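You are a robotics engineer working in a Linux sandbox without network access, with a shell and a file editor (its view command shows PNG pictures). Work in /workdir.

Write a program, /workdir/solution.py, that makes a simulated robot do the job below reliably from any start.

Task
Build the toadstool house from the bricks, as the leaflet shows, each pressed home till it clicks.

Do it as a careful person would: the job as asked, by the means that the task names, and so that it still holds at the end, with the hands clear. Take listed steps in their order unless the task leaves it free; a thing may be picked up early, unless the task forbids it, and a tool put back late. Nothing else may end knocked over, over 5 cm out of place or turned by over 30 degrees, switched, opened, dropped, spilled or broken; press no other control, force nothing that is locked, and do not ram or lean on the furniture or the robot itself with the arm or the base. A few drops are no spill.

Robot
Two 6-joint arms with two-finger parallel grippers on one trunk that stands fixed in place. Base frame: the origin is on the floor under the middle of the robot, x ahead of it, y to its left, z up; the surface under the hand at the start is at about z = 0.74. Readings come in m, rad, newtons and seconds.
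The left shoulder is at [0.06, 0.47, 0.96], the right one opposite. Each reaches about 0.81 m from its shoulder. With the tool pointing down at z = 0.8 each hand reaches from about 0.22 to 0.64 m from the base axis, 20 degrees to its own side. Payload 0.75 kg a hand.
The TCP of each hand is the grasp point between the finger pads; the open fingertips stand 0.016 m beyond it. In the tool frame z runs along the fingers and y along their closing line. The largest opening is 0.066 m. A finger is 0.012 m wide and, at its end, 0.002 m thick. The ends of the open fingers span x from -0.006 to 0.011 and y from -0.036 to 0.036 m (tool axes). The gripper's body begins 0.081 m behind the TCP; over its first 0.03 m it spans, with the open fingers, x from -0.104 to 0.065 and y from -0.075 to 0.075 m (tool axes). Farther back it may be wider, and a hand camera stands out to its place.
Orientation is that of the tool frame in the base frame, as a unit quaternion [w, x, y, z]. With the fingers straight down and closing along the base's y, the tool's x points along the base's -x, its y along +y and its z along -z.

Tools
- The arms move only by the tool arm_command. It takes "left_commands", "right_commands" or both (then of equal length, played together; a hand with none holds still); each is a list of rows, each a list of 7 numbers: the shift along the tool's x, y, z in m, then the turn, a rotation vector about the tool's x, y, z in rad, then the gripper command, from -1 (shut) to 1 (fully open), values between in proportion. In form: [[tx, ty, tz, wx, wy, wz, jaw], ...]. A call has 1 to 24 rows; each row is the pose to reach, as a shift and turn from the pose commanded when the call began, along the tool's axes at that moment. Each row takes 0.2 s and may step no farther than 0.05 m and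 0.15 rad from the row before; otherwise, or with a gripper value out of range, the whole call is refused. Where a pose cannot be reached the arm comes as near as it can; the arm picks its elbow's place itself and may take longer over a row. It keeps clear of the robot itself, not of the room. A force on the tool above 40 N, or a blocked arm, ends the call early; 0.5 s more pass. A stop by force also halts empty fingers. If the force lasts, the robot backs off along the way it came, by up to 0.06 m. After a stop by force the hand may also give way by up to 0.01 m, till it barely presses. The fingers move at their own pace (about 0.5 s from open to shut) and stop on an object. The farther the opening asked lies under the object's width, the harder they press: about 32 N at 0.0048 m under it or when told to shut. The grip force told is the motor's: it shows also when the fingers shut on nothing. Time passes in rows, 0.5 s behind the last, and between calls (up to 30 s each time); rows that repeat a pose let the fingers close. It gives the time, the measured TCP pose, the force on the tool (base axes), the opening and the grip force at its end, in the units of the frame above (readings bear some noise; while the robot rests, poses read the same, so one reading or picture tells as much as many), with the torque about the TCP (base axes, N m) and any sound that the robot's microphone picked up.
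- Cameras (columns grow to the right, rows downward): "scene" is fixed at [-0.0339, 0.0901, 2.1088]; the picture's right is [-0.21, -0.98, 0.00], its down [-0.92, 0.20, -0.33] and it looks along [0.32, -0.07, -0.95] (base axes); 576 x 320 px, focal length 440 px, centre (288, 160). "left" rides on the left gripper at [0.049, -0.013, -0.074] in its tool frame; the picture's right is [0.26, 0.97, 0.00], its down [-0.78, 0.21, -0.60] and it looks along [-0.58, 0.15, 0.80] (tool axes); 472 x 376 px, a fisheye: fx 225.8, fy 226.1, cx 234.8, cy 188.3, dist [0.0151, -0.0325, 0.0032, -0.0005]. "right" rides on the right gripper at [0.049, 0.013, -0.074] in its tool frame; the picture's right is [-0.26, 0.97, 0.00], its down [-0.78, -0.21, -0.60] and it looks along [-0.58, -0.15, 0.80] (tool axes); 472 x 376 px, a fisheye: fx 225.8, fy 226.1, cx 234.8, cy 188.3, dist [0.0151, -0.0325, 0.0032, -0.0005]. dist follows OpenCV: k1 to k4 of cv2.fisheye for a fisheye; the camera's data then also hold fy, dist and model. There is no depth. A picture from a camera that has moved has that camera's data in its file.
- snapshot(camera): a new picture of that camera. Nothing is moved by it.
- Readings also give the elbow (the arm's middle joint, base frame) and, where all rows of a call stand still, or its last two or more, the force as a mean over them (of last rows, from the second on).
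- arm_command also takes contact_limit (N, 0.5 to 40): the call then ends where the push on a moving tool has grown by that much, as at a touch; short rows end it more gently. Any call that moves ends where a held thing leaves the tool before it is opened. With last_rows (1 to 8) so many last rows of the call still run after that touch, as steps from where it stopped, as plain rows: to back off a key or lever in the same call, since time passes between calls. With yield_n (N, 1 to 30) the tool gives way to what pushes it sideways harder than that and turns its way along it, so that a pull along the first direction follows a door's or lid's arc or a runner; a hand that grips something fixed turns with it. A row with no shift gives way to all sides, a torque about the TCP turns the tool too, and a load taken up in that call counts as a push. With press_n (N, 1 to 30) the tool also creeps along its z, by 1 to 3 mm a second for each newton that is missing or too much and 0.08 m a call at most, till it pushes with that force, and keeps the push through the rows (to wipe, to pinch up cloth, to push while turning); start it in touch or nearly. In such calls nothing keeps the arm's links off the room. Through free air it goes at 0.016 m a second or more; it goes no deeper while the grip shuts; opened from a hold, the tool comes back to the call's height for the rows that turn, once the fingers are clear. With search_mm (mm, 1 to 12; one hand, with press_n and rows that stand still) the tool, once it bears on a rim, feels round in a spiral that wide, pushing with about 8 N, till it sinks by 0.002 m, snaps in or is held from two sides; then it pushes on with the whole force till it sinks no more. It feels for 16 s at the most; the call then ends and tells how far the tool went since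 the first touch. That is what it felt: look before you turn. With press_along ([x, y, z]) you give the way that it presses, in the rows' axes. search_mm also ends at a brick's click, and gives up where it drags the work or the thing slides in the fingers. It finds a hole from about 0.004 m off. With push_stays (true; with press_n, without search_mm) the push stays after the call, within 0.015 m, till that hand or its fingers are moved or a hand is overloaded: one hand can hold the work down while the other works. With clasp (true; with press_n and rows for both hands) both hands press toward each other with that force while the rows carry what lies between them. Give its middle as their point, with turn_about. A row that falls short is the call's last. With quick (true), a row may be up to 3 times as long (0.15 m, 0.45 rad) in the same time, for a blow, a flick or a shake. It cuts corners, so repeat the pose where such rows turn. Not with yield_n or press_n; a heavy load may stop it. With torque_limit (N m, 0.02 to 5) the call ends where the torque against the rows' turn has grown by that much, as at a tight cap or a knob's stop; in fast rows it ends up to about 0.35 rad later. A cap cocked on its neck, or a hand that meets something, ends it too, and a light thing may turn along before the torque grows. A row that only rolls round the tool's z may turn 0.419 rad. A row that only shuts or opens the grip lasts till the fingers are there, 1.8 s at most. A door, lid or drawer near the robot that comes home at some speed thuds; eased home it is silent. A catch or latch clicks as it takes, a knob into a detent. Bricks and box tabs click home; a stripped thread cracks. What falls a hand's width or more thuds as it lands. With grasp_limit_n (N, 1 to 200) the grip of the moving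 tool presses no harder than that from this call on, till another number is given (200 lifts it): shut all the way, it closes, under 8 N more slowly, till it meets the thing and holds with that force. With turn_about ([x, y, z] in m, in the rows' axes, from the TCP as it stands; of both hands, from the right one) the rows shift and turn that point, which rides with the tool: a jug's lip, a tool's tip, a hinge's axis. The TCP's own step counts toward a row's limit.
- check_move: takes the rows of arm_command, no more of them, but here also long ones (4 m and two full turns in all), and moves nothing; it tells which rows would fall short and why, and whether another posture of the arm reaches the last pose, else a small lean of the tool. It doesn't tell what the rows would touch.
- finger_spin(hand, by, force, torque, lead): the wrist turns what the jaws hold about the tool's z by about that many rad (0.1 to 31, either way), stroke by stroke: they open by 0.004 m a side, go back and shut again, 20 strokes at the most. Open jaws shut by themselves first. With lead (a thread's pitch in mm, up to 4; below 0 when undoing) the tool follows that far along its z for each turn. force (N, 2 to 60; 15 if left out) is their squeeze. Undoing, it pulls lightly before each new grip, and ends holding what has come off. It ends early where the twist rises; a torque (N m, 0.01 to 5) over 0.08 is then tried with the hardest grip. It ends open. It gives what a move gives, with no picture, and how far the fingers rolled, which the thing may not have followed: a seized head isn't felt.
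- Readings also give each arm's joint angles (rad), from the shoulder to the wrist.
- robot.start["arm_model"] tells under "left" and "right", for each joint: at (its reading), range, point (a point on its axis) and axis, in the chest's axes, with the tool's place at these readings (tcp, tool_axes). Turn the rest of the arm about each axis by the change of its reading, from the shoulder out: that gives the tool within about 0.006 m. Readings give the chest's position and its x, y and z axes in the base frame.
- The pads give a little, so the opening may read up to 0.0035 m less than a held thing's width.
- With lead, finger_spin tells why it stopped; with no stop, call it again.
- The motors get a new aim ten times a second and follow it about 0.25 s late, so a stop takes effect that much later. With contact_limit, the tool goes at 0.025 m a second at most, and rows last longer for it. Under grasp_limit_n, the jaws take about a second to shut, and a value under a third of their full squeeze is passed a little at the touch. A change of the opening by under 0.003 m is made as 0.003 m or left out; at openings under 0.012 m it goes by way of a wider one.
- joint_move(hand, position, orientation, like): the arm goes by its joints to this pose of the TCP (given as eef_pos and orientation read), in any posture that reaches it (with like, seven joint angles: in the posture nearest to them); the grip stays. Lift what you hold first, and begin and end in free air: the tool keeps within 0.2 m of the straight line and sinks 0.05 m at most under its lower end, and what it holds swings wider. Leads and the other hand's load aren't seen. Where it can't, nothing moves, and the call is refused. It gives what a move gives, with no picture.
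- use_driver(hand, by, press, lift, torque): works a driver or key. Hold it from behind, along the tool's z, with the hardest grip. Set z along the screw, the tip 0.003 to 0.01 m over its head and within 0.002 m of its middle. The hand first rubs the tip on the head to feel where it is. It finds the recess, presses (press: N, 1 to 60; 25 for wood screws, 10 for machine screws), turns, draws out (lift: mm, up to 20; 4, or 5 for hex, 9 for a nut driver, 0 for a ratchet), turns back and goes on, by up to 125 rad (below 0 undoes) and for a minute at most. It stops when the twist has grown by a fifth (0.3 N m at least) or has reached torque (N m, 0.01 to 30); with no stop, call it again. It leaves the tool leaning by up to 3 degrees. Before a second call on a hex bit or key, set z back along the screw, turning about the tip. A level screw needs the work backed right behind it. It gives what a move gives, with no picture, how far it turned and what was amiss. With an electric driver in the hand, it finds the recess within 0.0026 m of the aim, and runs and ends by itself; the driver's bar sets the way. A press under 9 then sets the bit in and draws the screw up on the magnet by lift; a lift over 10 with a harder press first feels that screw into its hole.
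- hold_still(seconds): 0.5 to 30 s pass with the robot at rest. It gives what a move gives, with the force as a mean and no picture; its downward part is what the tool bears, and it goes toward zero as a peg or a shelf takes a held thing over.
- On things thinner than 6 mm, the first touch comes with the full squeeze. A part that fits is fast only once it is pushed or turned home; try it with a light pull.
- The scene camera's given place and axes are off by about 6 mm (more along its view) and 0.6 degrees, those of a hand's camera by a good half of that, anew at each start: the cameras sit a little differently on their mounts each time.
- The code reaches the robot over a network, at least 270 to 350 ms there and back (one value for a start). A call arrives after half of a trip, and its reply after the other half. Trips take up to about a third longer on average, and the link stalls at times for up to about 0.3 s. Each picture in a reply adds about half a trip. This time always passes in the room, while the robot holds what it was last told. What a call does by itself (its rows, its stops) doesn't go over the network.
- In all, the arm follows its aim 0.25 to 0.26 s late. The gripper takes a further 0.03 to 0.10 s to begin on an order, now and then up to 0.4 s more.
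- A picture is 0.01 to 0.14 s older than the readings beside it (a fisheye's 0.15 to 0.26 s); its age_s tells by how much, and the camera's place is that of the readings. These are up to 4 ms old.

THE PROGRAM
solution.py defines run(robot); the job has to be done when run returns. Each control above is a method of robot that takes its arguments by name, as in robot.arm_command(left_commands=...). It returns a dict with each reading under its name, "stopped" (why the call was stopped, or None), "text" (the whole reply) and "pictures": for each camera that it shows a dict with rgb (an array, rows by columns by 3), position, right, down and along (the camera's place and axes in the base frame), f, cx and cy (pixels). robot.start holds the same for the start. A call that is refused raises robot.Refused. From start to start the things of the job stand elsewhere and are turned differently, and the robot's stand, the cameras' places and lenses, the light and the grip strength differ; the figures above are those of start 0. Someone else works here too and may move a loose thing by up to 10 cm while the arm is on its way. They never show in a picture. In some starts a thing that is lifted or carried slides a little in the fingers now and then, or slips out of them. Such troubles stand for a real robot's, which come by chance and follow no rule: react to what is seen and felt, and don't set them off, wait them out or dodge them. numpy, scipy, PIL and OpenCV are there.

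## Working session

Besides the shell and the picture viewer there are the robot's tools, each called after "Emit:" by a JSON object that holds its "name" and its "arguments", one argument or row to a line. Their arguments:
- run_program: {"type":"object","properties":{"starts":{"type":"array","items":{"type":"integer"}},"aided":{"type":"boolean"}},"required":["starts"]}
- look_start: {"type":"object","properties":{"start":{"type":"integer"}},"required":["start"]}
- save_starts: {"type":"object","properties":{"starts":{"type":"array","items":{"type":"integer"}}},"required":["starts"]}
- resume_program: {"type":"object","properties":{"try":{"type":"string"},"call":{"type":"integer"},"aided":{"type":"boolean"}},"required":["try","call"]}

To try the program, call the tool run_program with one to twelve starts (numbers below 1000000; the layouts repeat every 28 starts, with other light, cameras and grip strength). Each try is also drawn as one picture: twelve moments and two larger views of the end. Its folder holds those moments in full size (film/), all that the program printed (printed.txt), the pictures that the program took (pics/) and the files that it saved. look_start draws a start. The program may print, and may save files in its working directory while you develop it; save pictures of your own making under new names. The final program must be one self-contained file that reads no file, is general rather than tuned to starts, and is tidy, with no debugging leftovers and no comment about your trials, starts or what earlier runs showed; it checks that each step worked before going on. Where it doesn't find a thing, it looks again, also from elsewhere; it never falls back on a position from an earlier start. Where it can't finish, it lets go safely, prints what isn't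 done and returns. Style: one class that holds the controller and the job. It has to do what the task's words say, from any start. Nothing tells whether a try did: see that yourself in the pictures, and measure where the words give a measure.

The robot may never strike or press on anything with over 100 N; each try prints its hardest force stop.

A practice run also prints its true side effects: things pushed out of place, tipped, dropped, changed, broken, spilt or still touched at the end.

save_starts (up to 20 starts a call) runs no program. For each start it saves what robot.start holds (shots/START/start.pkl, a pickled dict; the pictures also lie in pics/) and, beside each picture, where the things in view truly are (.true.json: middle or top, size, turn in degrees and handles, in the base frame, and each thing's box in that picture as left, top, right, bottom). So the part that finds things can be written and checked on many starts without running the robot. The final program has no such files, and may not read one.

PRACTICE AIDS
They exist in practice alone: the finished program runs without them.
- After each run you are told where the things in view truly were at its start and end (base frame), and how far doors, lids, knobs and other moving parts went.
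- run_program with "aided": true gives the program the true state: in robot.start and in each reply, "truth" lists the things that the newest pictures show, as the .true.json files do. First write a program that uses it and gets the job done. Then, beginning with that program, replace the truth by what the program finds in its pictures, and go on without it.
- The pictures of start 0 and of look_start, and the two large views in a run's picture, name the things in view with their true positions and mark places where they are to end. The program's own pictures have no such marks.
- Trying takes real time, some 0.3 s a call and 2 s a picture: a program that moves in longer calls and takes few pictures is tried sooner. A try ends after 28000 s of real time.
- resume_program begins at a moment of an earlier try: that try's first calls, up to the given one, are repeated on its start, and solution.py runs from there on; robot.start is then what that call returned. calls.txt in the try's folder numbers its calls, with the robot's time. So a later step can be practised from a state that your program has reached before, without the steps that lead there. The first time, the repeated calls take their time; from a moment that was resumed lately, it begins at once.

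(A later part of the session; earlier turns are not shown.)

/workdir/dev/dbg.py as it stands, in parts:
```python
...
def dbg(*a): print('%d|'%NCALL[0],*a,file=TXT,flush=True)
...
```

```bash
cd /workdir && cat src/l_job.py; cat dev/dbg.py dev/main.py dev/lib.py
```

```text
    def bricks(self):
        return [thing for thing in self.things if thing is not self.house]

    def steps_left(self):
        return STEPS[len(self.house.parts) - 1:]

    def missing(self):
        """The parts that are still to be built in and whose place isn't known."""
        wanted = list(self.steps_left())
        for brick in self.bricks():
            matches = [index for index, step in enumerate(wanted) if alike(step, brick.parts[0]) and brick.sure]
            wanted = [step for index, step in enumerate(wanted) if index not in matches[:1]]
        return wanted + ([] if self.knows(self.house) else [BASE])

    def scene(self):
        """The fixed camera's view with both arms parked, shifted so that it agrees with the map."""
        for hand in SIDE:
            self.park(hand)
        view = make_view(self.picture("scene"))
        coloured = [thing for thing in self.things if thing.parts[0].colour != "white"]
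        if len(coloured) > 2:
            moves = grid(span(0.04, 0.002), span(0.04, 0.002), [0])
            score = sum(colour_score(view, colour_samples(view, thing.parts[:1], self.where(thing), []), self.where(thing), moves)
                        for thing in coloured)
            view.pose = shift(*-moves[score.argmax()]) @ view.pose
        leaflet = find_leaflet(view)
        if leaflet is None and self.leaflet is None:
            raise RuntimeError("the leaflet isn't in sight")
        if leaflet is not None and len(self.house.parts) == 1:
            self.leaflet, self.ground = leaflet, ground_with(leaflet)
        return view

    def survey(self, near=None):
        """Looks for missing things: where the fixed camera shows something of their colour, then all over."""
        hints = self.unexplained(self.scene(), 9)
        raster = grid(np.arange(0.3, 0.8, 0.11), np.arange(-0.5, 0.6, 0.17), [TABLE])
        raster = [point for point in raster if lookup(self.ground, cell_of(point)) < TABLE + 0.05]
        hints += [Record(colour=None, place=point) for point in raster]
        place, looks = (0.45, 0, TABLE) if near is None else near, {}
        while self.missing():
            colours = {step.colour for step in self.missing()}
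            unsure = [brick for brick in self.bricks() if not brick.sure and looks.get(brick.slots[0], 0) < 2]
            hints = [hint for hint in hints if hint.colour is None or hint.colour in colours]
            if unsure and not any(hint.colour for hint in hints):
                count = looks[unsure[0].slots[0]] = looks.get(unsure[0].slots[0], 0) + 1
                self.scan(self.look_at(self.where(unsure[0])[:3, 3], 0.07, swing=0.8 * (count - 1)), unsure[0])
            elif hints:
                hint = min(hints, key=lambda h: norm(h.place - place) + 0.5 * (h.place[1] * place[1] < 0) + 3 * (h.colour is None)
                           - (h.colour == "green") + 2 * (min(reach_to(hand, h.place) for hand in SIDE) > 0.78 or abs(h.place[1]) > 0.56))
                place, view = hint.place, self.look_at(hint.place)
                self.scan(view)
                hints = [h for h in hints if h is not hint and not (
                    norm(h.place - view.pose[:3, 3]) < NEAR - 0.03 and share_shown(view, [STEPS[5]], on_table(h.place, 0)) > 0.95)]
            else:
                break
        self.spread += [point for kind, frame in self.solids() for point in apply(frame, SHAPES[kind].corners)[:, :2]]
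        dbg('MAP', [(t.parts[0].colour[0] + t.parts[0].kind, (self.where(t)[:2, 3] * 1e3).round().astype(int).tolist()) for t in self.things], 'missing', [(p.colour, p.kind) for p in self.missing()])

    def table(self):
        """The cells that surely lie on the table: those among the things that have been seen on it."""
        cells = np.zeros(self.ground.shape, np.uint8)
        cv2.fillConvexPoly(cells, cv2.convexHull(cell_of(np.array(self.spread)).round().astype(np.int32)), 1)
        return (cells > 0) & (self.ground < TABLE + 0.001)

    # ------------------------------------------------------------ handling

    def park(self, hand):
        if norm(self.tool(hand)[:3, 3] - PARKED[hand][:3, 3]) > 0.06:
            self.travel(hand, PARKED[hand], WIDE)

    def holds(self, hand):
        return self.reading[hand + "_gripper_width"] > 0.02

    def pick(self, hand, brick, grasp):
        """Takes the brick with this grasp, unless a look from near by shows that things have changed."""
        kind, expected = brick.parts[0].kind, self.where(brick)
        self.travel(hand, expected @ grasp @ shift(z=-0.04), WIDE)
        self.scan(self.look(hand), brick)
        change, tool = gap(self.where(brick), expected), self.where(brick) @ grasp
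        if not self.knows(brick) or brick.parts[0].kind != kind or norm(change[:2]) > 0.015 or abs(change[5]) > 0.3:
            return False
        opening = opening_for(hand, tool, self.heights(0.003, brick))
        if not opening:
            return False
        self.move(hand, tool @ shift(z=-0.025), opening=opening)
        self.move(hand, tool, pace=0.012)
        for _ in range(2):
            error = gap(self.tool(hand), tool)
            dbg('pick', kind, opening, error * U)
            if norm(error[:2]) > 0.003 or abs(error[2]) > 0.25 * finger_height(kind) + 0.0005:
                self.move(hand, tool, pace=0.012)
        brick.held = inverse(grasp)
        brick.held[[0, 2], 3] = (inverse(self.tool(hand)) @ self.where(brick))[[0, 2], 3]
        self.send(hand, [self.arms[hand].aim], 0)
        if not self.holds(hand):
            self.loosen(brick, 0.01)
            raise RuntimeError("the fingers shut on nothing")
        self.forget(brick)
        self.arms[hand].load = brick
        self.move(hand, shift(z=0.03) @ self.tool(hand), pace=0.015)
        return True

    def let_go(self, hand):
        self.rest(hand)
        self.arms[hand].load = None
        self.rest(hand, 0.041)
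        tool = self.tool(hand)
        self.move(hand, shift(z=0.006) @ tool, shift(z=0.01) @ tool @ shift(z=-0.03), pace=0.015)

    def put_down(self, hand, spot):
        brick = self.arms[hand].load
        self.travel(hand, shift(z=0.012) @ spot @ inverse(brick.held))
        self.move(hand, spot @ inverse(brick.held), pace=0.008, push=1.5)
        self.put(brick, self.tool(hand) @ brick.held, 0.003)
        self.let_go(hand)
        self.things.append(brick)

    def direct_grasp(self, kind, frame, step, heights):
        """A grasp with which the building hand can take a brick from here straight to its step, or None."""
        grasps = twins(kind, np.eye(4)) @ building_grasp(self.hand, self.site, step)[0]
        grasps = sorted(grasps, key=lambda grasp: np.abs(joints_for(self.hand, frame @ grasp)[[3, 5]]).sum())
        openings = [opening_for(self.hand, frame @ grasp, heights) for grasp in grasps]
        return grasps[np.argmax(openings)] if max(openings) else None

    def carries_after(self, brick, spot, heights):
        """How often a brick at this spot must yet be set down before it can be built in."""
        kind = brick.parts[0].kind
        step = next((step for step in self.steps_left() if alike(step, brick.parts[0])), None)
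        if step is None or self.direct_grasp(kind, spot, step, heights) is not None:
            return 0
        for count, hand in enumerate(sorted(SIDE, key=lambda name: name != self.hand), 1):
            if any(ways_to_take(hand, kind, spot, heights)):
                return count
        return np.inf

    def best_spot(self, hand, brick, grasp, reserved):
        """The cost and frame of the best free place where the hand can set the brick down for the building hand."""
        shape, lean = SHAPES[brick.parts[0].kind], np.hypot(*grasp[:2, 2])
        heights, later = self.heights(0.004, brick), height_map(self.ground, self.solids(brick) + reserved, 0.004)
        room = cv2.distanceTransform((later < TABLE + 0.001).astype(np.uint8), cv2.DIST_L2, 3)[::6, ::6] * CELL
        inside = cv2.erode(self.table().astype(np.uint8), np.ones((11, 11), np.uint8))[::6, ::6] > 0
        good = inside & (room > PITCH + 0.012) & (np.abs(reach_to(hand, CELLS[::6, ::6]) - 0.44 - 0.2 * lean) < 0.14)
        places, room = CELLS[::6, ::6][good], room[good] - norm(shape.half)
        costs = (10 * (np.abs(reach_to(self.hand, places) - 0.43) - 0.11).clip(0) + 15 * (0.035 - room).clip(0)
                 + 15 * (0.15 - norm(places - self.site[:2, 3], axis=1)).clip(0)
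                 + 0.5 * norm(places - self.where(brick)[:2, 3], axis=1))
        best = (np.inf, None)
        for _ in range(min(30, len(costs))):
            cost, place = costs.min(), places[costs.argmin()]
            costs[norm(places - place, axis=1) < 0.02] = np.inf
            for swing in (0, 0.5, -0.5, 1.0, -1.0, 1.5):
                spot = on_table(place, heading_to(hand, place) + swing + np.pi - yaw_of(grasp))
                if (cost + 0.1 * abs(swing) < best[0] and lookup(later, cell_of(apply(spot, shape.ring))).max() < TABLE + 0.001
                        and opening_for(hand, spot @ grasp, heights) > 0.04):
                    total = cost + 0.1 * abs(swing) + 1.2 * self.carries_after(brick, spot, later)
                    best = min(best, (total, spot), key=lambda entry: entry[0])
        return best

    def bring(self, brick, reserved=()):
        """Moves a brick toward a free place near the building hand; one that can't be gripped is slid first."""
        plans, heights = [], self.heights(0.004, brick)
        for hand in SIDE:
            grasps = list(ways_to_take(hand, brick.parts[0].kind, self.where(brick), heights))
            grasps.sort(key=lambda grasp: -abs(joints_for(hand, self.where(brick) @ grasp.frame)[5]))
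            for grasp in {grasp.lean: grasp for grasp in grasps}.values():
                cost, spot = self.best_spot(hand, brick, grasp.frame, list(reserved))
                plans.append((cost + 0.6 * grasp.lean + 0.1 * (hand != self.hand), hand, grasp.frame, spot))
        cost, hand, grasp, spot = min(plans, key=lambda plan: plan[0], default=(np.inf,) * 4)
        dbg('BRING', brick.parts[0].colour, brick.parts[0].kind, self.where(brick)[:2, 3] * 1e3, *([hand, round(float(np.arccos(-grasp[2, 2] * 0.99999)), 2), spot[:2, 3] * 1e3, round(cost, 2)] if cost < 99 else ['drag']))
        if cost == np.inf:
            self.drag(brick)
        elif self.pick(hand, brick, grasp):
            self.put_down(hand, spot)

    def sliding_touches(self, hand, thing, goal, point, opening):
        """How the tool stands to the thing while its fingertips slide it to the goal by this point, or None."""
        frames, heights, fingers = between(self.where(thing), goal, 5), self.heights(0.004, thing), hand_points(opening)
        heading, touches = heading_to(hand, frames[2][:3, 3]) - yaw_of(frames[2]), []
        for frame in frames:
            own = height_map(heights, house_solids(frame, thing.parts[1:]), 0.004) if thing.parts[1:] else heights
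            touches += [touch for lean in np.arange(0, 0.9, 0.0625) for touch in [grasp_frame(*point, heading, lean)]
                        if joint_margin(hand, frame @ touch) > 0.05 and clearance(own, hand, frame @ touch, fingers) > 0.002][:1]
        return touches if len(touches) == len(frames) else None

    def slide(self, hand, thing, goal, touches, opening):
        """Rests the fingertips on the thing and draws it over the table to the goal."""
        expected = self.where(thing)
        self.travel(hand, expected @ touches[0] @ shift(z=-0.06), WIDE)
        self.scan(self.look(hand), thing)
        change = gap(self.where(thing), expected)
        if self.knows(thing) and norm(change[:2]) < 0.012 and abs(change[5]) < 0.2:
            way = np.array(between(self.where(thing), goal, len(touches))) @ touches
            self.move(hand, shift(z=0.015) @ way[0], opening=opening)
            self.move(hand, way[0], pace=0.008, push=4)
            dbg('touch', gap(self.tool(hand), way[0]) * U, self.reading[hand + '_wrist_force'])
            self.move(hand, *way[1:], pace=0.01, push=4)
            dbg('slid', gap(self.tool(hand), way[-1]) * U, self.reading[hand + '_wrist_force'])
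            self.put(thing, self.tool(hand) @ inverse(touches[-1]), 0.012)
            self.move(hand, shift(z=0.03) @ self.tool(hand), pace=0.015)
            self.scan(self.look_at(self.where(thing)[:3, 3], 0.13, hand), thing)
            dbg('after', gap(self.where(thing), goal) * U)

    def drag(self, brick):
        """Slides a brick that no hand can grip to the nearest place where one can."""
        start, shape, heights = self.where(brick), SHAPES[brick.parts[0].kind], self.heights(0.004, brick)
        hand, plans = min(SIDE, key=lambda name: reach_to(name, start[:3, 3])), []
        body, table, top = shape.edges[::4, :3], self.table(), np.r_[shape.studs[:, :2].mean(0) / 2, shape.height]
        for length, angle in grid(np.arange(0.03, 0.16, 0.02), np.arange(0, 6.2, np.pi / 8)):
            goal = shift(length * np.cos(angle), length * np.sin(angle)) @ start
            bumps = sum(lookup(heights, cell_of(apply(frame, body))).max() > TABLE + 0.001 for frame in between(start, goal, 7)[1:])
            if lookup(table, cell_of(goal[:3, 3])):
                plans.append((bumps + 5 * length + 25 * max(reach_to(hand, goal[:3, 3]), 0.57), goal))
        for _, goal in sorted(plans, key=lambda plan: plan[0])[:12]:
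            touches = self.sliding_touches(hand, brick, goal, top, 0.014)
            if touches:
                dbg('DRAG', hand, start[:2, 3] * 1e3, goal[:2, 3] * 1e3, np.arccos(-touches[0][2, 2] * 0.99999))
                return self.slide(hand, brick, goal, touches, 0.014)
        raise RuntimeError(f"the {brick.parts[0].colour} {brick.parts[0].kind} can't be reached")

    # ------------------------------------------------------------ the job

    def in_the_way(self, site):
        """The bricks that the base plate would meet on its way to the site."""
        places = np.array([self.where(brick)[:3, 3] for brick in self.bricks()]).reshape(-1, 3)
        sizes = np.array([norm(SHAPES[brick.parts[0].kind].half) for brick in self.bricks()])
        gaps = [norm((np.abs(apply(inverse(frame), places)[:, :2]) - SHAPES["base"].half).clip(0), axis=1)
                for frame in between(self.where(self.house), site, 7)[1:]]
        return [brick for brick, near in zip(self.bricks(), np.min(gaps, 0) < sizes + 0.002) if near]

    def choose_site(self):
        """Chooses the building hand and the base plate's site so that the least has to be carried about."""
        table, here, steps = self.table(), self.where(self.house), self.steps_left()
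        places = np.array([self.where(brick)[:2, 3] for brick in self.bricks()]).reshape(-1, 2)
        cells, options = CELLS[::10, ::10][table[::10, ::10]], []
        fronts = twins("base", here) if len(self.house.parts) == 1 else [here]
        for hand, other in (("left", "right"), ("right", "left")):
            reaches = reach_to(hand, places)
            shared = cells[(reach_to(hand, cells) < 0.56) & (reach_to(other, cells) < 0.68)]
            sites = [on_table(cell, heading_to(hand, cell) - np.pi / 2 + swing)
                     for cell in cells[np.abs(reach_to(hand, cells) - 0.45) < 0.085] for swing in span(0.75, 0.25)]
            for site in sites + fronts:
                stays, place = any(site is front for front in fronts), site[:2, 3]
                swing = np.arccos(np.sin(heading_to(hand, place) - yaw_of(site)))
                if swing < 0.9 and (stays or lookup(table, cell_of(apply(site, SHAPES["base"].corners))).all()):
                    front = min(fronts, key=lambda frame: norm(gap(site, frame)))
                    handover = (norm(shared - place, axis=1) > 0.14).sum() > 3
                    cost = ((reaches > 0.57).sum() + (reaches > 0.68).sum() * (not handover)
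                            + 0.3 * (norm(places - place, axis=1) < 0.12).sum() + 15 * max(reach_to(hand, place) - 0.49, 0)
                            + 5 * norm(place - here[:2, 3]) + 0.5 * abs(gap(site, front)[5]) + 2 * (not stays) + swing ** 2)
                    if not stays:
                        cost += 1.5 * len(self.in_the_way(site @ inverse(front) @ here))
                    options.append((cost, hand, site, front, stays))
        for cost, hand, site, front, stays in sorted(options, key=lambda option: option[0]):
            if can_build(hand, site, steps, self.ground, 0.1 if stays else 0.19) and reach_to(hand, here[:3, 3]) < 0.72:
                self.hand, self.site = hand, site
                if front is not fronts[0]:
                    self.state[self.house.slots[2]] += np.pi
                dbg('SITE', hand, show(here), show(site), round(cost, 1), stays)
                return stays
        raise RuntimeError("there is no place to build")

    def site_house(self):
        """Slides the base plate to where one hand can do all the steps, with the bricks cleared from its way."""
        for _ in range(6):
            if self.choose_site():
                return
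            reserved = [("base", frame) for frame in between(self.where(self.house), self.site, 8)]
            for brick in self.in_the_way(self.site):
                self.bring(brick, reserved + house_solids(self.site, STEPS))
            points = sorted(grid(span(0.03, 0.03), span(0.03, 0.03), [PLATE_H]), key=norm)
            touches = next(filter(None, (self.sliding_touches(self.hand, self.house, self.site, point, 0.045) for point in points)), None)
            if touches and not self.in_the_way(self.site):
                self.slide(self.hand, self.house, self.site, touches, 0.045)
            if self.missing():
                self.survey()
        raise RuntimeError("the base plate can't be brought within reach")

    def sight(self, hand, brick):
        """Sees how the brick sits in the fingers and where the house stands."""
        view, tool = self.look(hand), self.tool(hand)
        spread, shifts = (0.003, 0.001, 0.003, 0.02, 0.1, 0.02), grid(span(0.008, 0.004), [0], span(0.008, 0.004))
        fit = locate(view, brick.parts, [tool @ brick.held], spread, masked=False)
        if fit.match < 0.55:
            guesses = [tool @ shift(*move) @ pose(rot_y(tilt)) @ brick.held for move in shifts for tilt in (0, -0.2, 0.2)]
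            fit = locate(view, brick.parts, guesses, spread, masked=False)
        dbg('held', gap(inverse(tool) @ fit.pose, brick.held) * U, 'match %.2f col %.2f' % (fit.match, fit.colour))
        if fit.match < 0.35 or not self.holds(hand):
            raise RuntimeError("the brick isn't seen in the fingers")
        brick.held = inverse(tool) @ fit.pose
        if not self.track(view, self.house):
            self.forget(self.house)
            raise RuntimeError("the house isn't where it was")

    def fit_on(self, hand, brick, step):
        """Sets the brick onto its studs and presses it home till it clicks."""
        def slot(height=0.0, aside=0.0):
            return self.where(self.house) @ step.pose @ shift(aside, 0, height)

        def height():
            return gap(self.tool(hand) @ brick.held, slot())[2]

        aside = 0.0025 * any(p.kind != "round" and abs(gap(p.pose, step.pose)[2]) < 0.001 and norm(gap(p.pose, step.pose)[:2]) < 0.001
                             + SHAPES[p.kind].half[0] + SHAPES[step.kind].half[0] for p in self.house.parts)
        self.travel(hand, slot(0.032, aside) @ inverse(brick.held))
        self.loosen(self.house, 0.001)
        self.sight(hand, brick)
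        self.move(hand, *[slot(up, aside) @ inverse(brick.held) for up in (0.028, 0.012)], slot(0.0075) @ inverse(brick.held), pace=0.01)
        self.clicked = False
        for attempt in range(8):
            self.loosen(self.house, 0.001)
            self.sight(hand, brick)
            self.settle(hand, brick.held, slot(0.004))
            self.lower(hand, height() - 0.004, 7)
            dbg('TRY', attempt, gap(inverse(slot()) @ self.tool(hand) @ brick.held, np.eye(4)) * U * 10, self.reading[hand + '_wrist_force'])
            for push in (13, 22, 30, 36):
                if self.clicked or (height() > 0.0032 and push > 13):
                    break
                self.press(hand, push)
                dbg('press', push, gap(inverse(slot()) @ self.tool(hand) @ brick.held, np.eye(4)) * U * 10, self.reading[hand + '_wrist_force'])
            self.loosen(self.house, 0.003)
            if self.clicked:
                return
            self.rest(hand)
            self.move(hand, shift(z=0.0085 - height()) @ self.tool(hand), pace=0.006)
        raise RuntimeError("the brick doesn't go home")

    def add_brick(self, step):
        """Does one step of the leaflet."""
        for _ in range(8):
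            if self.missing():
                self.survey()
            if not self.knows(self.house) or not any(alike(step, brick.parts[0]) for brick in self.bricks()):
                raise RuntimeError("the base plate or the brick isn't found")
            if self.hand is None or not can_build(self.hand, self.where(self.house), self.steps_left(), self.ground, 0.02):
                self.site_house()
            self.site = self.where(self.house)
            fitting = sorted((brick for brick in self.bricks() if alike(step, brick.parts[0])),
                             key=lambda brick: norm(gap(self.where(brick), self.site)[:2]) + reach_to(self.hand, self.where(brick)[:3, 3]).clip(0.57))
            grasps = [self.direct_grasp(step.kind, self.where(brick), step, self.heights(0.004, brick)) for brick in fitting]
            brick, grasp = next(((b, g) for b, g in zip(fitting, grasps) if g is not None), (fitting[0], None))
            grown = height_map(self.ground, house_solids(self.site, self.house.parts + [step]), 0.008)
            trapped = [other for other in self.bricks() if other is not brick and not any(
                any(ways_to_take(hand, other.parts[0].kind, self.where(other), grown)) for hand in SIDE)]
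            if trapped:
                self.bring(trapped[0], house_solids(self.site, STEPS))
            elif grasp is None:
                self.bring(brick)
            elif self.pick(self.hand, brick, grasp):
                brick.held = min((brick.held @ twin for twin in twins(step.kind, np.eye(4))), key=lambda held: norm(gap(held, inverse(building_grasp(self.hand, self.site, step)[0]))))
                self.fit_on(self.hand, brick, step)
                self.house.parts = self.house.parts + [step]
                self.let_go(self.hand)
                return

    def recover(self):
        """Frees both hands after a mishap; a brick that is still held is set down."""
        for hand, arm in self.arms.items():
            if arm.load and not self.holds(hand):
                arm.load = None
            if self.tool(hand)[2, 3] < TABLE + 0.2:
                self.rest(hand, None if arm.load else 0.044)
                self.move(hand, shift(z=0.035) @ self.tool(hand), pace=0.012)
            if not arm.anchored:
                self.anchor(hand)
            if arm.load:
                spot = self.best_spot(hand, arm.load, inverse(arm.load.held), house_solids(self.site, STEPS))[1]
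                self.put_down(hand, spot)

    def build(self):
        for hand, arm in self.arms.items():
            arm.mount = camera_mount(self.robot.start["pictures"][hand], reading_pose(self.robot.start, hand))
            self.anchor(hand)
        self.survey()
        self.scene()
        mishaps = 0
        while self.steps_left() and mishaps < 4:
            step = self.steps_left()[0]
            dbg('STEP', len(self.house.parts), step.colour, step.kind, self.reading['time_s'])
            try:
                self.add_brick(step)
            except RuntimeError as mishap:
                print(f"At the {step.colour} {step.kind}: {mishap}")
                dbg('MISHAP', mishap)
                self.recover()
            mishaps = mishaps + 1 if any(step is left for left in self.steps_left()) else 0
        for hand in SIDE:
            self.park(hand)
        print("Not built in: " + ", ".join(f"{s.colour} {s.kind}" for s in self.steps_left()) if self.steps_left() else "The house is built.")


import pickle,time
np.set_printoptions(precision=1,suppress=True,linewidth=220)
U=np.array([1e3]*3+[57.3]*3); LOG=[]; TXT=open('trace.txt','w'); NCALL=[0]
def dbg(*a): print('%d|'%NCALL[0],*a,file=TXT,flush=True)
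def show(M): return str(M[:3,3]*1e3)+' '+str(np.degrees(turn_of(M)))
class Spy:
    def __init__(s,r): s.r=r; s.start=r.start; s.Refused=r.Refused; s.truth=r.start.get('truth')
    def __getattr__(s,name):
        def f(**k):
            r=getattr(s.r,name)(**k); NCALL[0]+=1
            if r.get('truth'): s.truth=r['truth']
            if r['stopped'] or r.get('heard'): dbg('**',name,r['stopped'],r.get('heard'))
            return r
        return f


def run(robot):
    Builder(Spy(robot)).build()
import os,glob,pickle,json,time,sys
open('/tmp/all_%d.py'%os.getpid(),'w').write(_s:=''.join(open(_f).read() for _f in sorted(glob.glob('/workdir/src/[a-z]_*.py')))); exec(compile(_s,'/tmp/all_%d.py'%os.getpid(),'exec'))
np.set_printoptions(precision=1,suppress=True,linewidth=200)
def overlay(view,items,z=2,box=None,text=''):
    im=cv2.resize(view.lens['rgb'][:,:,::-1],None,fx=z,fy=z,interpolation=cv2.INTER_CUBIC).copy()
    for it in items:
        parts,frame=it[:2]; others=it[2] if len(it)>2 else (); masked=it[3] if len(it)>3 else True
        e=visible_edges(view,parts,frame,others,masked)
        if len(e)==0: continue
        P,uv,n=across(view,frame,e); off,tr=edge_offsets(view,uv,n,e[:,6],1.5)
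        for q,o,t in zip(uv,off,tr):
            q=((q+0.5)*z-0.5).round().astype(int); cv2.circle(im,tuple(map(int,q)),1 if z>2 else 0,(255,255,0) if abs(o)<0.8 and t>0.3 else (255,0,255),-1)
    if box is not None: im=im[max(0,int(box[1]))*z:int(box[3])*z,max(0,int(box[0]))*z:int(box[2])*z].copy()
    if text: cv2.putText(im,text,(2,12),0,0.42,(0,0,0),3); cv2.putText(im,text,(2,12),0,0.42,(0,255,255),1)
    return im
def sheet(ims,f,cols=4):
    h=max(i.shape[0] for i in ims); w=max(i.shape[1] for i in ims); W=np.zeros((h*((len(ims)+cols-1)//cols),w*cols,3),np.uint8)
    for k,i in enumerate(ims): W[k//cols*h:k//cols*h+i.shape[0],k%cols*w:k%cols*w+i.shape[1]]=i
    cv2.imwrite(f,W)
def show(M): return str(M[:3,3]*1e3)+' '+str(np.degrees(turn_of(M)))
KIND={'base plate':'base','two-by-two brick':'2x2','two-by-four brick':'2x4','building plate':'flat','sloped':'slope','arch':'arch','round':'round','leaflet':'leaflet'}
def kind_of(t): return t['name'].split()[0],[v for k,v in KIND.items() if k in t['name']][0]
```

```bash
cd /workdir && cat > dev/mk.sh <<'E'
#!/bin/sh
cd /workdir && cat src/[a-z]_*.py dev/dbg.py dev/main.py > solution.py && python -m py_compile solution.py && wc -l solution.py
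E
chmod +x dev/mk.sh && dev/mk.sh && git init -q . 2>/dev/null; git add src dev/*.py dev/mk.sh 2>/dev/null; git commit -qm first 2>&1 | tail -1
```

```text
1466 solution.py
bash: line 179: git: command not found
```

Emit:
{"name": "run_program", "arguments": {
  "starts": [20,3]
}}

```text
start 20: the program ran to its end; ended at 953 s after 548 calls; force stops 0; side effects: none; picture: runs/014_start20/film.png
truly, at the start (base frame, m): green base plate middle [0.396, 0.28, 0.745], turned -108.0 degrees; white two-by-two brick middle [0.465, 0.029, 0.752], turned -79.0 degrees; white two-by-two brick middle [0.383, -0.072, 0.752], turned -105.0 degrees; yellow two-by-two brick middle [0.477, -0.187, 0.752], turned 145.0 degrees; yellow two-by-two brick middle [0.345, 0.122, 0.752], turned -60.0 degrees; white two-by-six arch brick middle [0.59, -0.211, 0.752], turned -113.0 degrees; red two-by-four brick middle [0.558, 0.07, 0.752], turned -170.0 degrees; red two-by-four brick middle [0.639, -0.315, 0.752], turned 120.0 degrees; white two-by-two brick middle [0.43, -0.321, 0.752], turned 87.0 degrees; red two-by-two brick middle [0.539, 0.325, 0.752], turned 63.0 degrees; red two-by-two sloped brick middle [0.378, -0.003, 0.752], turned 10.0 degrees; red two-by-two sloped brick middle [0.345, -0.286, 0.752], turned 103.0 degrees; red two-by-two brick middle [0.364, 0.447, 0.752], turned 10.0 degrees; red two-by-two sloped brick middle [0.532, -0.112, 0.752], turned -82.0 degrees; white two-by-two sloped brick middle [0.271, 0.417, 0.752], turned 111.0 degrees; red two-by-four building plate middle [0.448, 0.429, 0.745], turned -23.0 degrees
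truly, at the end (base frame, m): green base plate middle [0.362, 0.295, 0.745], turned -106.0 degrees; white two-by-two brick middle [0.387, 0.321, 0.758], turned 74.0 degrees; white two-by-two brick middle [0.369, 0.26, 0.758], turned 164.0 degrees; yellow two-by-two brick middle [0.369, 0.26, 0.777], turned 74.0 degrees; yellow two-by-two brick middle [0.387, 0.321, 0.777], turned 74.0 degrees; white two-by-six arch brick middle [0.378, 0.291, 0.797], turned -106.0 degrees; red two-by-four brick middle [0.387, 0.321, 0.816], turned -106.0 degrees; red two-by-four brick middle [0.369, 0.26, 0.816], turned -106.0 degrees; white two-by-two brick middle [0.383, 0.306, 0.835], turned -106.0 degrees; red two-by-two brick middle [0.374, 0.275, 0.835], turned -106.0 degrees; red two-by-two sloped brick middle [0.387, 0.321, 0.854], turned 74.0 degrees; red two-by-two brick middle [0.378, 0.291, 0.854], turned -106.0 degrees; red two-by-two sloped brick middle [0.365, 0.244, 0.835], turned -106.0 degrees; white two-by-two sloped brick middle [0.369, 0.26, 0.857], turned -106.0 degrees; red two-by-four building plate middle [0.379, 0.291, 0.871], turned -107.0 degrees; orange round brick middle [0.345, 0.35, 0.758], turned -106.0 degrees
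The house is built.

start 3: the program ran to its end; ended at 782 s after 418 calls; force stops 0; side effects: toadstool is still touched; picture: runs/014_start3/film.png
truly, at the start (base frame, m): green base plate middle [0.503, 0.017, 0.745], turned -43.0 degrees; white two-by-two brick middle [0.284, 0.059, 0.752], turned -91.0 degrees; white two-by-two brick middle [0.29, -0.045, 0.752], turned -79.0 degrees; yellow two-by-two brick middle [0.504, -0.291, 0.752], turned 36.0 degrees; yellow two-by-two brick middle [0.478, 0.292, 0.752], turned 124.0 degrees; white two-by-six arch brick middle [0.412, -0.224, 0.752], turned 133.0 degrees; red two-by-four brick middle [0.356, 0.345, 0.752], turned 110.0 degrees; red two-by-four brick middle [0.519, -0.156, 0.752], turned -148.0 degrees; white two-by-two brick middle [0.425, -0.14, 0.752], turned -132.0 degrees; red two-by-two brick middle [0.466, 0.172, 0.752], turned -107.0 degrees; red two-by-two sloped brick middle [0.296, 0.171, 0.752], turned 168.0 degrees; red two-by-two sloped brick middle [0.335, -0.309, 0.752], turned 95.0 degrees; red two-by-two brick middle [0.537, 0.356, 0.752], turned 161.0 degrees; red two-by-two sloped brick middle [0.366, -0.075, 0.752], turned -107.0 degrees; white two-by-two sloped brick middle [0.455, 0.357, 0.752], turned -118.0 degrees; red two-by-four building plate middle [0.373, 0.114, 0.745], turned 155.0 degrees
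truly, at the end (base frame, m): green base plate middle [0.273, 0.453, 0.974], turned -1.0 degrees; white two-by-two brick middle [0.24, 0.469, 0.979], turned 179.0 degrees; white two-by-two brick middle [0.302, 0.468, 0.993], turned -1.0 degrees; yellow two-by-two brick middle [0.504, -0.291, 0.752], turned 36.0 degrees; yellow two-by-two brick middle [0.478, 0.292, 0.752], turned 124.0 degrees; white two-by-six arch brick middle [0.412, -0.224, 0.752], turned 133.0 degrees; red two-by-four brick middle [0.356, 0.345, 0.752], turned 110.0 degrees; red two-by-four brick middle [0.519, -0.156, 0.752], turned -148.0 degrees; white two-by-two brick middle [0.425, -0.14, 0.752], turned -132.0 degrees; red two-by-two brick middle [0.315, 0.256, 0.752], turned -131.0 degrees; red two-by-two sloped brick middle [0.296, 0.171, 0.752], turned 168.0 degrees; red two-by-two sloped brick middle [0.335, -0.309, 0.752], turned 95.0 degrees; red two-by-two brick middle [0.537, 0.356, 0.752], turned 161.0 degrees; red two-by-two sloped brick middle [0.366, -0.075, 0.752], turned -107.0 degrees; white two-by-two sloped brick middle [0.455, 0.357, 0.752], turned -118.0 degrees; red two-by-four building plate middle [0.373, 0.114, 0.745], turned 155.0 degrees
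At the yellow 2x2: the base plate or the brick isn't found
At the yellow 2x2: the base plate or the brick isn't found
At the yellow 2x2: the base plate or the brick isn't found
At the yellow 2x2: the base plate or the brick isn't found
Not built in: yellow 2x2, yellow 2x2, white arch, red 2x4, red 2x4, white 2x2, red 2x2, red slope, red slope, red 2x2, red slope, white slope, red flat, orange round, blue round
```

View /workdir/runs/014_start20/film.png

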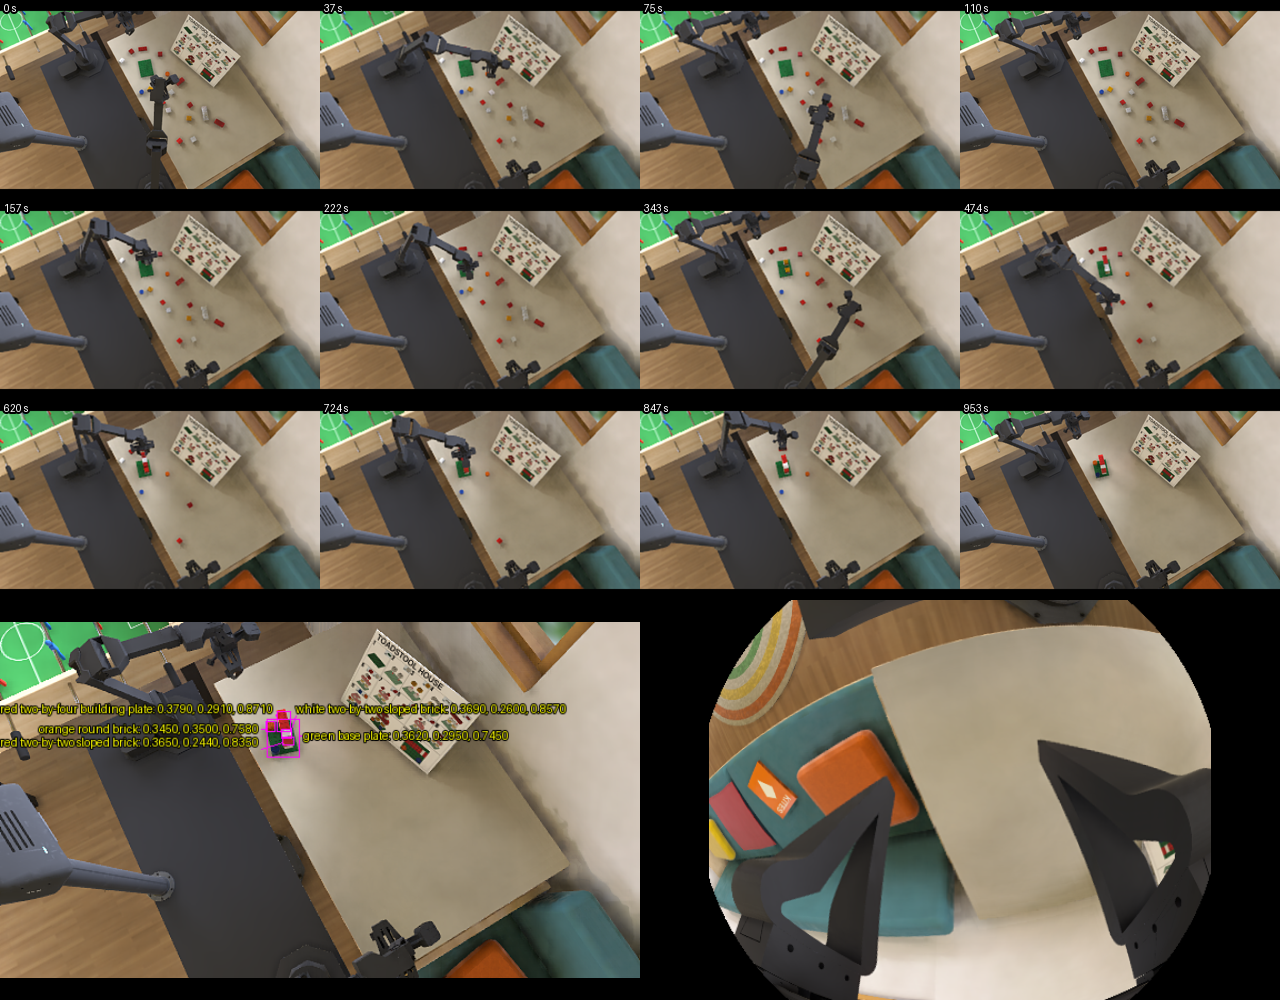

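```bash
cd /workdir; ls runs/014_start20 runs/014_start20/film; ls runs/014_start20/pics | wc -l; grep -v "fuse\|settle\|examine" runs/014_start20/trace.txt | cut -c1-170 | head -300
```

```text
runs/014_start20:
calls.txt
film
film.png
pics
printed.txt
solution.py
trace.txt

runs/014_start20/film:
00_0s.png
01_37s.png
02_75s.png
03_110s.png
04_157s.png
05_222s.png
06_343s.png
07_474s.png
08_620s.png
09_724s.png
10_847s.png
11_953s.png
188
61| MAP [('wslope', [272, 420]), ('w2x2', [436, -321]), ('rslope', [351, -285]), ('r2x4', [647, -316]), ('warch', [598, -211]), ('rslope', [539, -111]), ('y2x2', [484, -1
63| STEP 1 white 2x2 110.2
63| SITE left [399.2 283.1 740. ] [ 0.  0. 73.] [399.2 283.1 740. ] [  -0.   -0. -107.] 10.0 True
63| BRING white 2x2 [470.9  31. ] left 0.2 [420.  76.] 0.15
67| pick 2x2 0.048 [ 0.2 -0.  -0.1 -0.  -0.1  0.1]
67| pick 2x2 0.048 [ 0.2 -0.  -0.1 -0.  -0.1  0.1]
77| pick 2x2 0.048 [-0.5  0.3  0.3 -0.1  0.   0.1]
77| pick 2x2 0.048 [-0.5  0.3  0.3 -0.1  0.   0.1]
81| held [-0.7  0.1 -2.1  0.2  0.1 -0. ] match 0.85 col 0.56
83| held [-0.1 -0.   0.   0.1 -0.1  0. ] match 0.86 col 0.52
92| TRY 0 [-4.  -1.2 32.5 -2.5 -0.3  1.5] [0.0, 0.2, 5.2]
93| press 13 [-3.6 -1.7 23.3 -3.3 -0.4  2.3] [4.6, -0.4, 13.2]
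94| ** arm_command None click
94| press 22 [-5.8  8.8 -3.8 -1.9  2.1  2. ] [5.1, -1.9, 20.5]
97| STEP 2 white 2x2 164.8
97| BRING white 2x2 [390.1 -71.8] right 0.0 [300.  16.] 0.16
102| pick 2x2 0.048 [-0.9 -0.7 -0.8 -0.2  0.3  0.2]
102| pick 2x2 0.048 [-0.9 -0.7 -0.8 -0.2  0.3  0.2]
114| pick 2x2 0.048 [ 0.4  0.6 -0.  -0.  -0.1 -0.1]
114| pick 2x2 0.048 [ 0.4  0.6 -0.  -0.  -0.1 -0.1]
119| held [ 0.   0.1 -0.4  0.4  0.3 -0. ] match 0.77 col 0.98
121| held [-0.1 -0.  -0.   0.1 -0.4 -0. ] match 0.78 col 1.00
125| TRY 0 [-1.1  0.4 28.   2.4 -2.3  0.3] [-0.5, 0.4, 6.9]
126| press 13 [-1.3 -2.1 16.9  3.7 -2.7  0.3] [2.6, -2.0, 10.9]
127| ** arm_command None click
127| press 22 [ -5.4 -15.6  -5.9   1.6  -2.2   0.4] [4.3, -2.3, 24.2]
130| STEP 3 yellow 2x2 224.9
134| pick 2x2 0.048 [-0.4 -0.1  0.3 -0.2 -0.2 -0.2]
134| pick 2x2 0.048 [-0.4 -0.1  0.3 -0.2 -0.2 -0.2]
138| held [-1.6  0.1 -1.2  0.2  0.2 -0.3] match 0.85 col 0.99
140| held [ 0.  -0.  -0.1  0.   0.  -0. ] match 0.86 col 0.98
144| TRY 0 [ 1.1 -0.7 28.9  0.1  2.4  1.9] [0.2, 0.0, 4.6]
145| press 13 [ 0.7 -0.2 22.4 -0.9  1.9  1.2] [4.6, -2.0, 13.9]
146| ** arm_command None click
146| press 22 [ 1.1 11.6 -7.6  1.7  3.8  2.9] [7.7, -2.3, 22.3]
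149| STEP 4 yellow 2x2 255.8
149| BRING yellow 2x2 [ 484.3 -187. ] right 0.0 [300.  16.] 0.24
154| pick 2x2 0.048 [-0.8 -0.9 -2.1 -0.2  0.2  0.2]
154| pick 2x2 0.048 [-0.8 -0.9 -2.1 -0.2  0.2  0.2]
166| pick 2x2 0.048 [-0.3  0.9 -0.4  0.3  0.1  0.2]
166| pick 2x2 0.048 [-0.3  0.9 -0.4  0.3  0.1  0.2]
170| held [-0.2  0.1 -0.1  0.4 -0.2  0.1] match 0.80 col 1.00
172| held [-0.  -0.  -0.   0.1 -0.1  0. ] match 0.79 col 1.00
181| TRY 0 [-16.6   6.7  39.7   1.8   5.2   0.7] [-5.7, 6.1, 9.4]
182| press 13 [-17.5   6.8  38.1   1.6   5.2   3. ] [1.8, 0.8, 16.1]
185| held [-0.1 -0.  -0.1  0.  -0.4  0.1] match 0.80 col 1.00
187| TRY 1 [-2.6 -5.9 30.3 -3.1 -1.2  2.8] [-2.2, 2.6, 5.4]
188| press 13 [-2.3 -9.3  8.7 -3.3 -1.9  3.7] [2.4, -1.3, 8.9]
189| ** arm_command None click
189| press 22 [ -5.  -21.1  -3.7  -6.3  -1.2   5. ] [1.4, -0.3, 19.5]
192| STEP 5 white arch 325.5
192| BRING white arch [ 598.5 -211.6] right 0.0 [300.  40.] 0.52
197| pick arch 0.048 [-2.3 -2.1 -4.6 -0.5  0.6 -0. ]
198| pick arch 0.048 [ 2.6  1.1  0.6  0.3 -0.5 -0. ]
210| pick arch 0.048 [-0.2 -0.2  0.5 -0.  -0.1 -0. ]
210| pick arch 0.048 [-0.2 -0.2  0.5 -0.  -0.1 -0. ]
215| held [-0.1  0.2 -0.4 -0.1 -0.  -0. ] match 0.72 col 0.83
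217| held [-0.   0.   0.  -0.  -0.1  0. ] match 0.73 col 0.81
220| TRY 0 [-0.1  2.2 35.3  2.1 -0.9  2.1] [-1.1, 1.9, 6.9]
221| press 13 [-2.1 -0.2 29.1  2.6 -1.   2.2] [3.2, -0.6, 10.6]
222| ** arm_command None click
222| press 22 [-5.8 -9.4  0.7  0.1 -0.4  4. ] [6.9, -1.7, 22.7]
225| STEP 6 red 2x4 388.2
225| BRING red 2x4 [564.6  72.5] left 0.38 [444. 100.] 0.29
229| pick 2x4 0.048 [-0.1 -0.1 -0.2 -0.2  0.2 -0. ]
229| pick 2x4 0.048 [-0.1 -0.1 -0.2 -0.2  0.2 -0. ]
239| pick 2x4 0.048 [-1.7  0.6 -1.7  0.1  0.2  0.1]
239| pick 2x4 0.048 [-1.7  0.6 -1.7  0.1  0.2  0.1]
244| held [-0.6  0.  -1.5  0.1 -0.4  0.1] match 0.80 col 1.00
246| held [-0.  -0.  -0.1  0.1 -0.1  0. ] match 0.84 col 0.87
248| TRY 0 [-1.7 -1.9 33.6 -0.1 -1.3  3.6] [-2.2, 2.3, 3.8]
249| press 13 [-1.9 -0.9 28.7  0.1 -1.3  3.6] [3.2, -0.1, 12.6]
250| press 22 [-3.   0.1 23.6  0.1  0.2  5.5] [9.2, -2.8, 18.5]
251| ** arm_command None click
251| press 30 [-0.9 13.6 -5.4  2.5  0.5  5.6] [4.9, -0.4, 25.8]
254| STEP 7 red 2x4 438.2
254| BRING red 2x4 [ 647.5 -315.3] right 0.2 [300.  40.] 0.47
259| pick 2x4 0.048 [ 0.7  0.5 -0.1  0.2  0.  -0. ]
259| pick 2x4 0.048 [ 0.7  0.5 -0.1  0.2  0.  -0. ]
271| pick 2x4 0.048 [-0.2  0.1 -0.9  0.2 -0.1 -0.3]
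271| pick 2x4 0.048 [-0.2  0.1 -0.9  0.2 -0.1 -0.3]
276| held [-0.4 -0.  -0.1  0.6 -0.1 -0.3] match 0.76 col 0.92
278| held [-0.1 -0.  -0.   0.2 -0.4  0.1] match 0.73 col 0.79
282| TRY 0 [ 2.6 -1.5 35.2 -4.7 -2.1  2.6] [-1.5, 1.5, 6.7]
283| press 13 [ 2.6 -1.1 29.1 -4.8 -2.1  2.5] [-0.7, 2.4, 11.8]
284| press 22 [ 2.  -4.  24.7 -4.2 -1.7  1.9] [4.9, -2.1, 20.5]
285| ** arm_command None click
285| press 30 [  0.8 -11.2  -0.5  -7.   -1.6   2.8] [9.4, -2.7, 29.8]
288| STEP 8 white 2x2 501.3
288| BRING white 2x2 [ 436.6 -321. ] right 0.0 [300.  16.] 0.28
293| pick 2x2 0.048 [ 0.6  0.2  0.8  0.  -0.3  0.1]
293| pick 2x2 0.048 [ 0.6  0.2  0.8  0.  -0.3  0.1]
304| pick 2x2 0.048 [ 0.   0.2  1.3  0.1  0.2 -0.2]
304| pick 2x2 0.048 [ 0.   0.2  1.3  0.1  0.2 -0.2]
309| held [-0.6 -0.1 -1.9  0.4 -0.3  0.2] match 0.85 col 0.65
311| held [-0.  -0.1 -0.   0.3 -0.1  0. ] match 0.83 col 0.68
320| TRY 0 [ 4.8 -1.7 31.5 -2.5 -1.8  5.7] [-0.9, 1.1, 5.3]
321| press 13 [ 7.7  6.  10.8 -2.4 -1.9  5.8] [1.9, -0.9, 8.8]
322| ** arm_command None click
322| press 22 [ 5.5 11.6 -2.2 -1.6 -1.   5.6] [3.0, 1.9, 24.0]
325| STEP 9 red 2x2 567.1
329| pick 2x2 0.048 [-0.  -0.6  1.5 -0.1 -0.2 -0.1]
329| pick 2x2 0.048 [-0.  -0.6  1.5 -0.1 -0.2 -0.1]
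335| held [ 0.1  0.1 -1.3  0.1  0.2 -0.1] match 0.81 col 0.79
337| held [-0.2  0.   0.1 -0.  -0.3 -0. ] match 0.70 col 0.79
341| TRY 0 [ 4.4 -1.5 30.  -3.8  1.   1. ] [-2.4, 3.3, 3.7]
342| press 13 [ 1.  -3.2 13.6 -5.1  2.1  0.7] [1.0, 0.8, 8.6]
343| ** arm_command None click
343| press 22 [ 3.  -9.4 -5.9 -6.9  2.5  3.1] [4.4, 0.1, 19.5]
346| STEP 10 red slope 601.2
350| pick slope 0.048 [-1.1  0.9 -2.1  0.3  0.3  0.1]
350| pick slope 0.048 [-1.1  0.9 -2.1  0.3  0.3  0.1]
355| held [-0.  -0.1 -0.8  0.8 -0.3  0.4] match 0.72 col 0.73
357| held [-1.5  0.1 -0.7 -0.  -4.  -0.4] match 0.65 col 0.71
363| TRY 0 [  2.5   3.9  37.1   2.8 -37.    1.5] [-5.1, 2.8, 6.3]
364| press 13 [  3.1   1.1  30.    2.1 -37.6   2.7] [3.5, 0.6, 12.7]
365| ** arm_command None click
365| press 22 [ -0.7  11.7   5.2   4.  -36.4   3.9] [5.7, -1.8, 20.0]
368| STEP 11 red slope 637.3
368| BRING red slope [ 539.3 -111.2] right 0.0 [348.  16.] 0.21
373| pick slope 0.048 [ 0.5 -0.4 -3.3 -0.  -0.  -0. ]
374| pick slope 0.048 [-0.9 -1.2 -2.2 -0.3  0.4 -0. ]
386| pick slope 0.048 [-0.4  0.   0.3  0.1  0.1  0. ]
386| pick slope 0.048 [-0.4  0.   0.3  0.1  0.1  0. ]
392| held [ 0.3  0.1 -0.1  0.3  0.4  0.2] match 0.63 col 0.81
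394| held [-1.2  0.  -0.9 -0.  -4.6 -0.2] match 0.65 col 0.76
398| TRY 0 [ -4.1  -1.   31.4  -3.  -37.   -0.3] [-5.6, 4.9, 7.9]
399| press 13 [ -3.8  -7.9   5.4  -6.4 -36.4  -0.1] [1.3, -1.1, 9.5]
400| ** arm_command None click
400| press 22 [ -5.6  -7.2   1.7  -6.2 -36.6   0.3] [6.3, -1.6, 20.7]
403| STEP 12 red 2x2 704.8
407| pick 2x2 0.048 [ 0.5  0.4  1.5  0.2 -0.   0.1]
407| pick 2x2 0.048 [ 0.5  0.4  1.5  0.2 -0.   0.1]
412| held [-0.6  0.1 -0.7  0.2 -0.   0.1] match 0.84 col 1.00
414| held [-0.   0.1  0.  -0.3 -0.1  0.1] match 0.82 col 0.79
415| TRY 0 [-2.9 -1.3 34.8 -1.7  0.1  2.1] [-6.4, 4.9, 6.3]
416| press 13 [-3.2 -1.6 34.8 -2.5  0.4  7.3] [-0.3, 2.3, 15.6]
419| held [ 0.  -0.1 -0.   0.1 -0.  -0. ] match 0.81 col 0.80
423| TRY 1 [  1.1  -3.6  28.7 -11.5   2.4   0.7] [-2.5, 2.1, 4.4]
424| press 13 [  1.3  -2.2  18.9 -11.9   2.4   0.7] [3.0, -1.0, 11.2]
425| press 22 [  1.3  -7.9  -5.9 -14.2   0.6   3.5] [1.9, 0.9, 19.7]
426| ** arm_command None click
426| press 30 [ -0.3  -8.5 -10.8 -12.9   0.2   3.6] [5.6, -0.4, 34.7]
429| STEP 13 red slope 747.8
429| BRING red slope [ 351.7 -285.2] right 0.0 [312.  -8.] 0.24
434| pick slope 0.048 [-0.  -0.2 -0.4  0.1 -0.2 -0. ]
434| pick slope 0.048 [-0.  -0.2 -0.4  0.1 -0.2 -0. ]
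445| pick slope 0.048 [-0.   0.1 -0.6 -0.   0.  -0.1]
445| pick slope 0.048 [-0.   0.1 -0.6 -0.   0.  -0.1]
450| held [ 0.2  0.1  0.4  0.3 -0.1  0.2] match 0.67 col 0.89
452| held [-1.3  0.1 -0.8 -0.3 -4.1 -0.1] match 0.62 col 0.65
460| TRY 0 [ -0.3   0.5  33.7   9.9 -41.3   2.3] [-5.5, 2.6, 6.1]
461| press 13 [  0.6   1.   11.6   9.3 -39.8   0.9] [3.3, -1.6, 11.1]
462| ** arm_command None click
462| press 22 [ -1.8   3.6  -0.8  10.2 -39.8   4.7] [5.8, -1.8, 23.1]
465| STEP 14 white slope 811.5
469| pick slope 0.048 [ 0.9 -1.   1.8 -0.2 -0.3 -0.1]
469| pick slope 0.048 [ 0.9 -1.   1.8 -0.2 -0.3 -0.1]
470| ** arm_command None pop
475| held [-0.   0.1 -0.4  0.  -0.5 -0.1] match 0.63 col 0.88
477| held [ 0.  -0.  -0.3  0.  -0.4 -0.2] match 0.61 col 0.88
479| ** arm_command None click
479| TRY 0 [ 0.6 -1.7 33.  -0.9 -3.5  1.8] [-3.0, 3.1, 6.4]
481| STEP 15 red flat 843.0
485| pick flat 0.048 [-0.1  0.   0.1  0.2 -0.2  0.2]
485| pick flat 0.048 [-0.1  0.   0.1  0.2 -0.2  0.2]
486| ** arm_command None pop
490| held [-0.1  0.1 -0.5  0.4 -0.3  0. ] match 0.79 col 0.89
492| held [-0.  -0.  -0.   0.2 -0.   0. ] match 0.78 col 0.86
495| ** arm_command None click
495| TRY 0 [ -0.4   1.   36.1 -10.4   4.7  -1. ] [-4.9, 3.5, 5.7]
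497| STEP 16 orange round 871.6
502| pick round 0.048 [-0.2 -0.9  0.1 -0.4  0.3 -0.2]
502| pick round 0.048 [-0.2 -0.9  0.1 -0.4  0.3 -0.2]
507| held [ 0.3  0.1 -0.4  0.1 -0.4  0.2] match 0.58 col 0.94
509| held [-0.   0.1 -0.  -0.2  0.1  0.1] match 0.65 col 0.90
518| TRY 0 [ 2.5  6.3 29.8  4.  -3.1  4.2] [-1.4, 1.6, 3.8]
519| press 13 [ 14.1  15.   11.1   4.5 -13.6  -5.8] [2.4, -2.1, 9.0]
520| press 22 [ 43.7  54.1 -18.2  10.7 -25.9 -19.5] [-0.5, -1.7, 16.9]
521| ** arm_command None click
521| press 30 [ 64.1  91.  -38.7  14.5 -43.1 -40. ] [1.6, -4.3, 21.6]
523| STEP 17 blue round 914.1
528| pick round 0.048 [-0.6 -0.9  0.7 -0.2  0.2  0.2]
528| pick round 0.048 [-0.6 -0.9  0.7 -0.2  0.2  0.2]
532| held [-0.1  0.3 -0.6 -0.3 -0.3  0.2] match 0.59 col 0.78
534| held [ 0.1 -0.1  0.   0.3  0.2 -0.2] match 0.69 col 0.89
543| TRY 0 [-9.5 -4.7 24.9 -2.7  1.4  1.2] [-0.4, 1.1, 5.3]
544| press 13 [ -2.5 -38.5   0.7 -10.8  -7.8  16. ] [2.0, -0.7, 9.1]
545| ** arm_command None click
545| press 22 [  8.9 -81.6 -26.8 -22.5 -21.2  33.7] [5.0, 1.7, 21.5]
```

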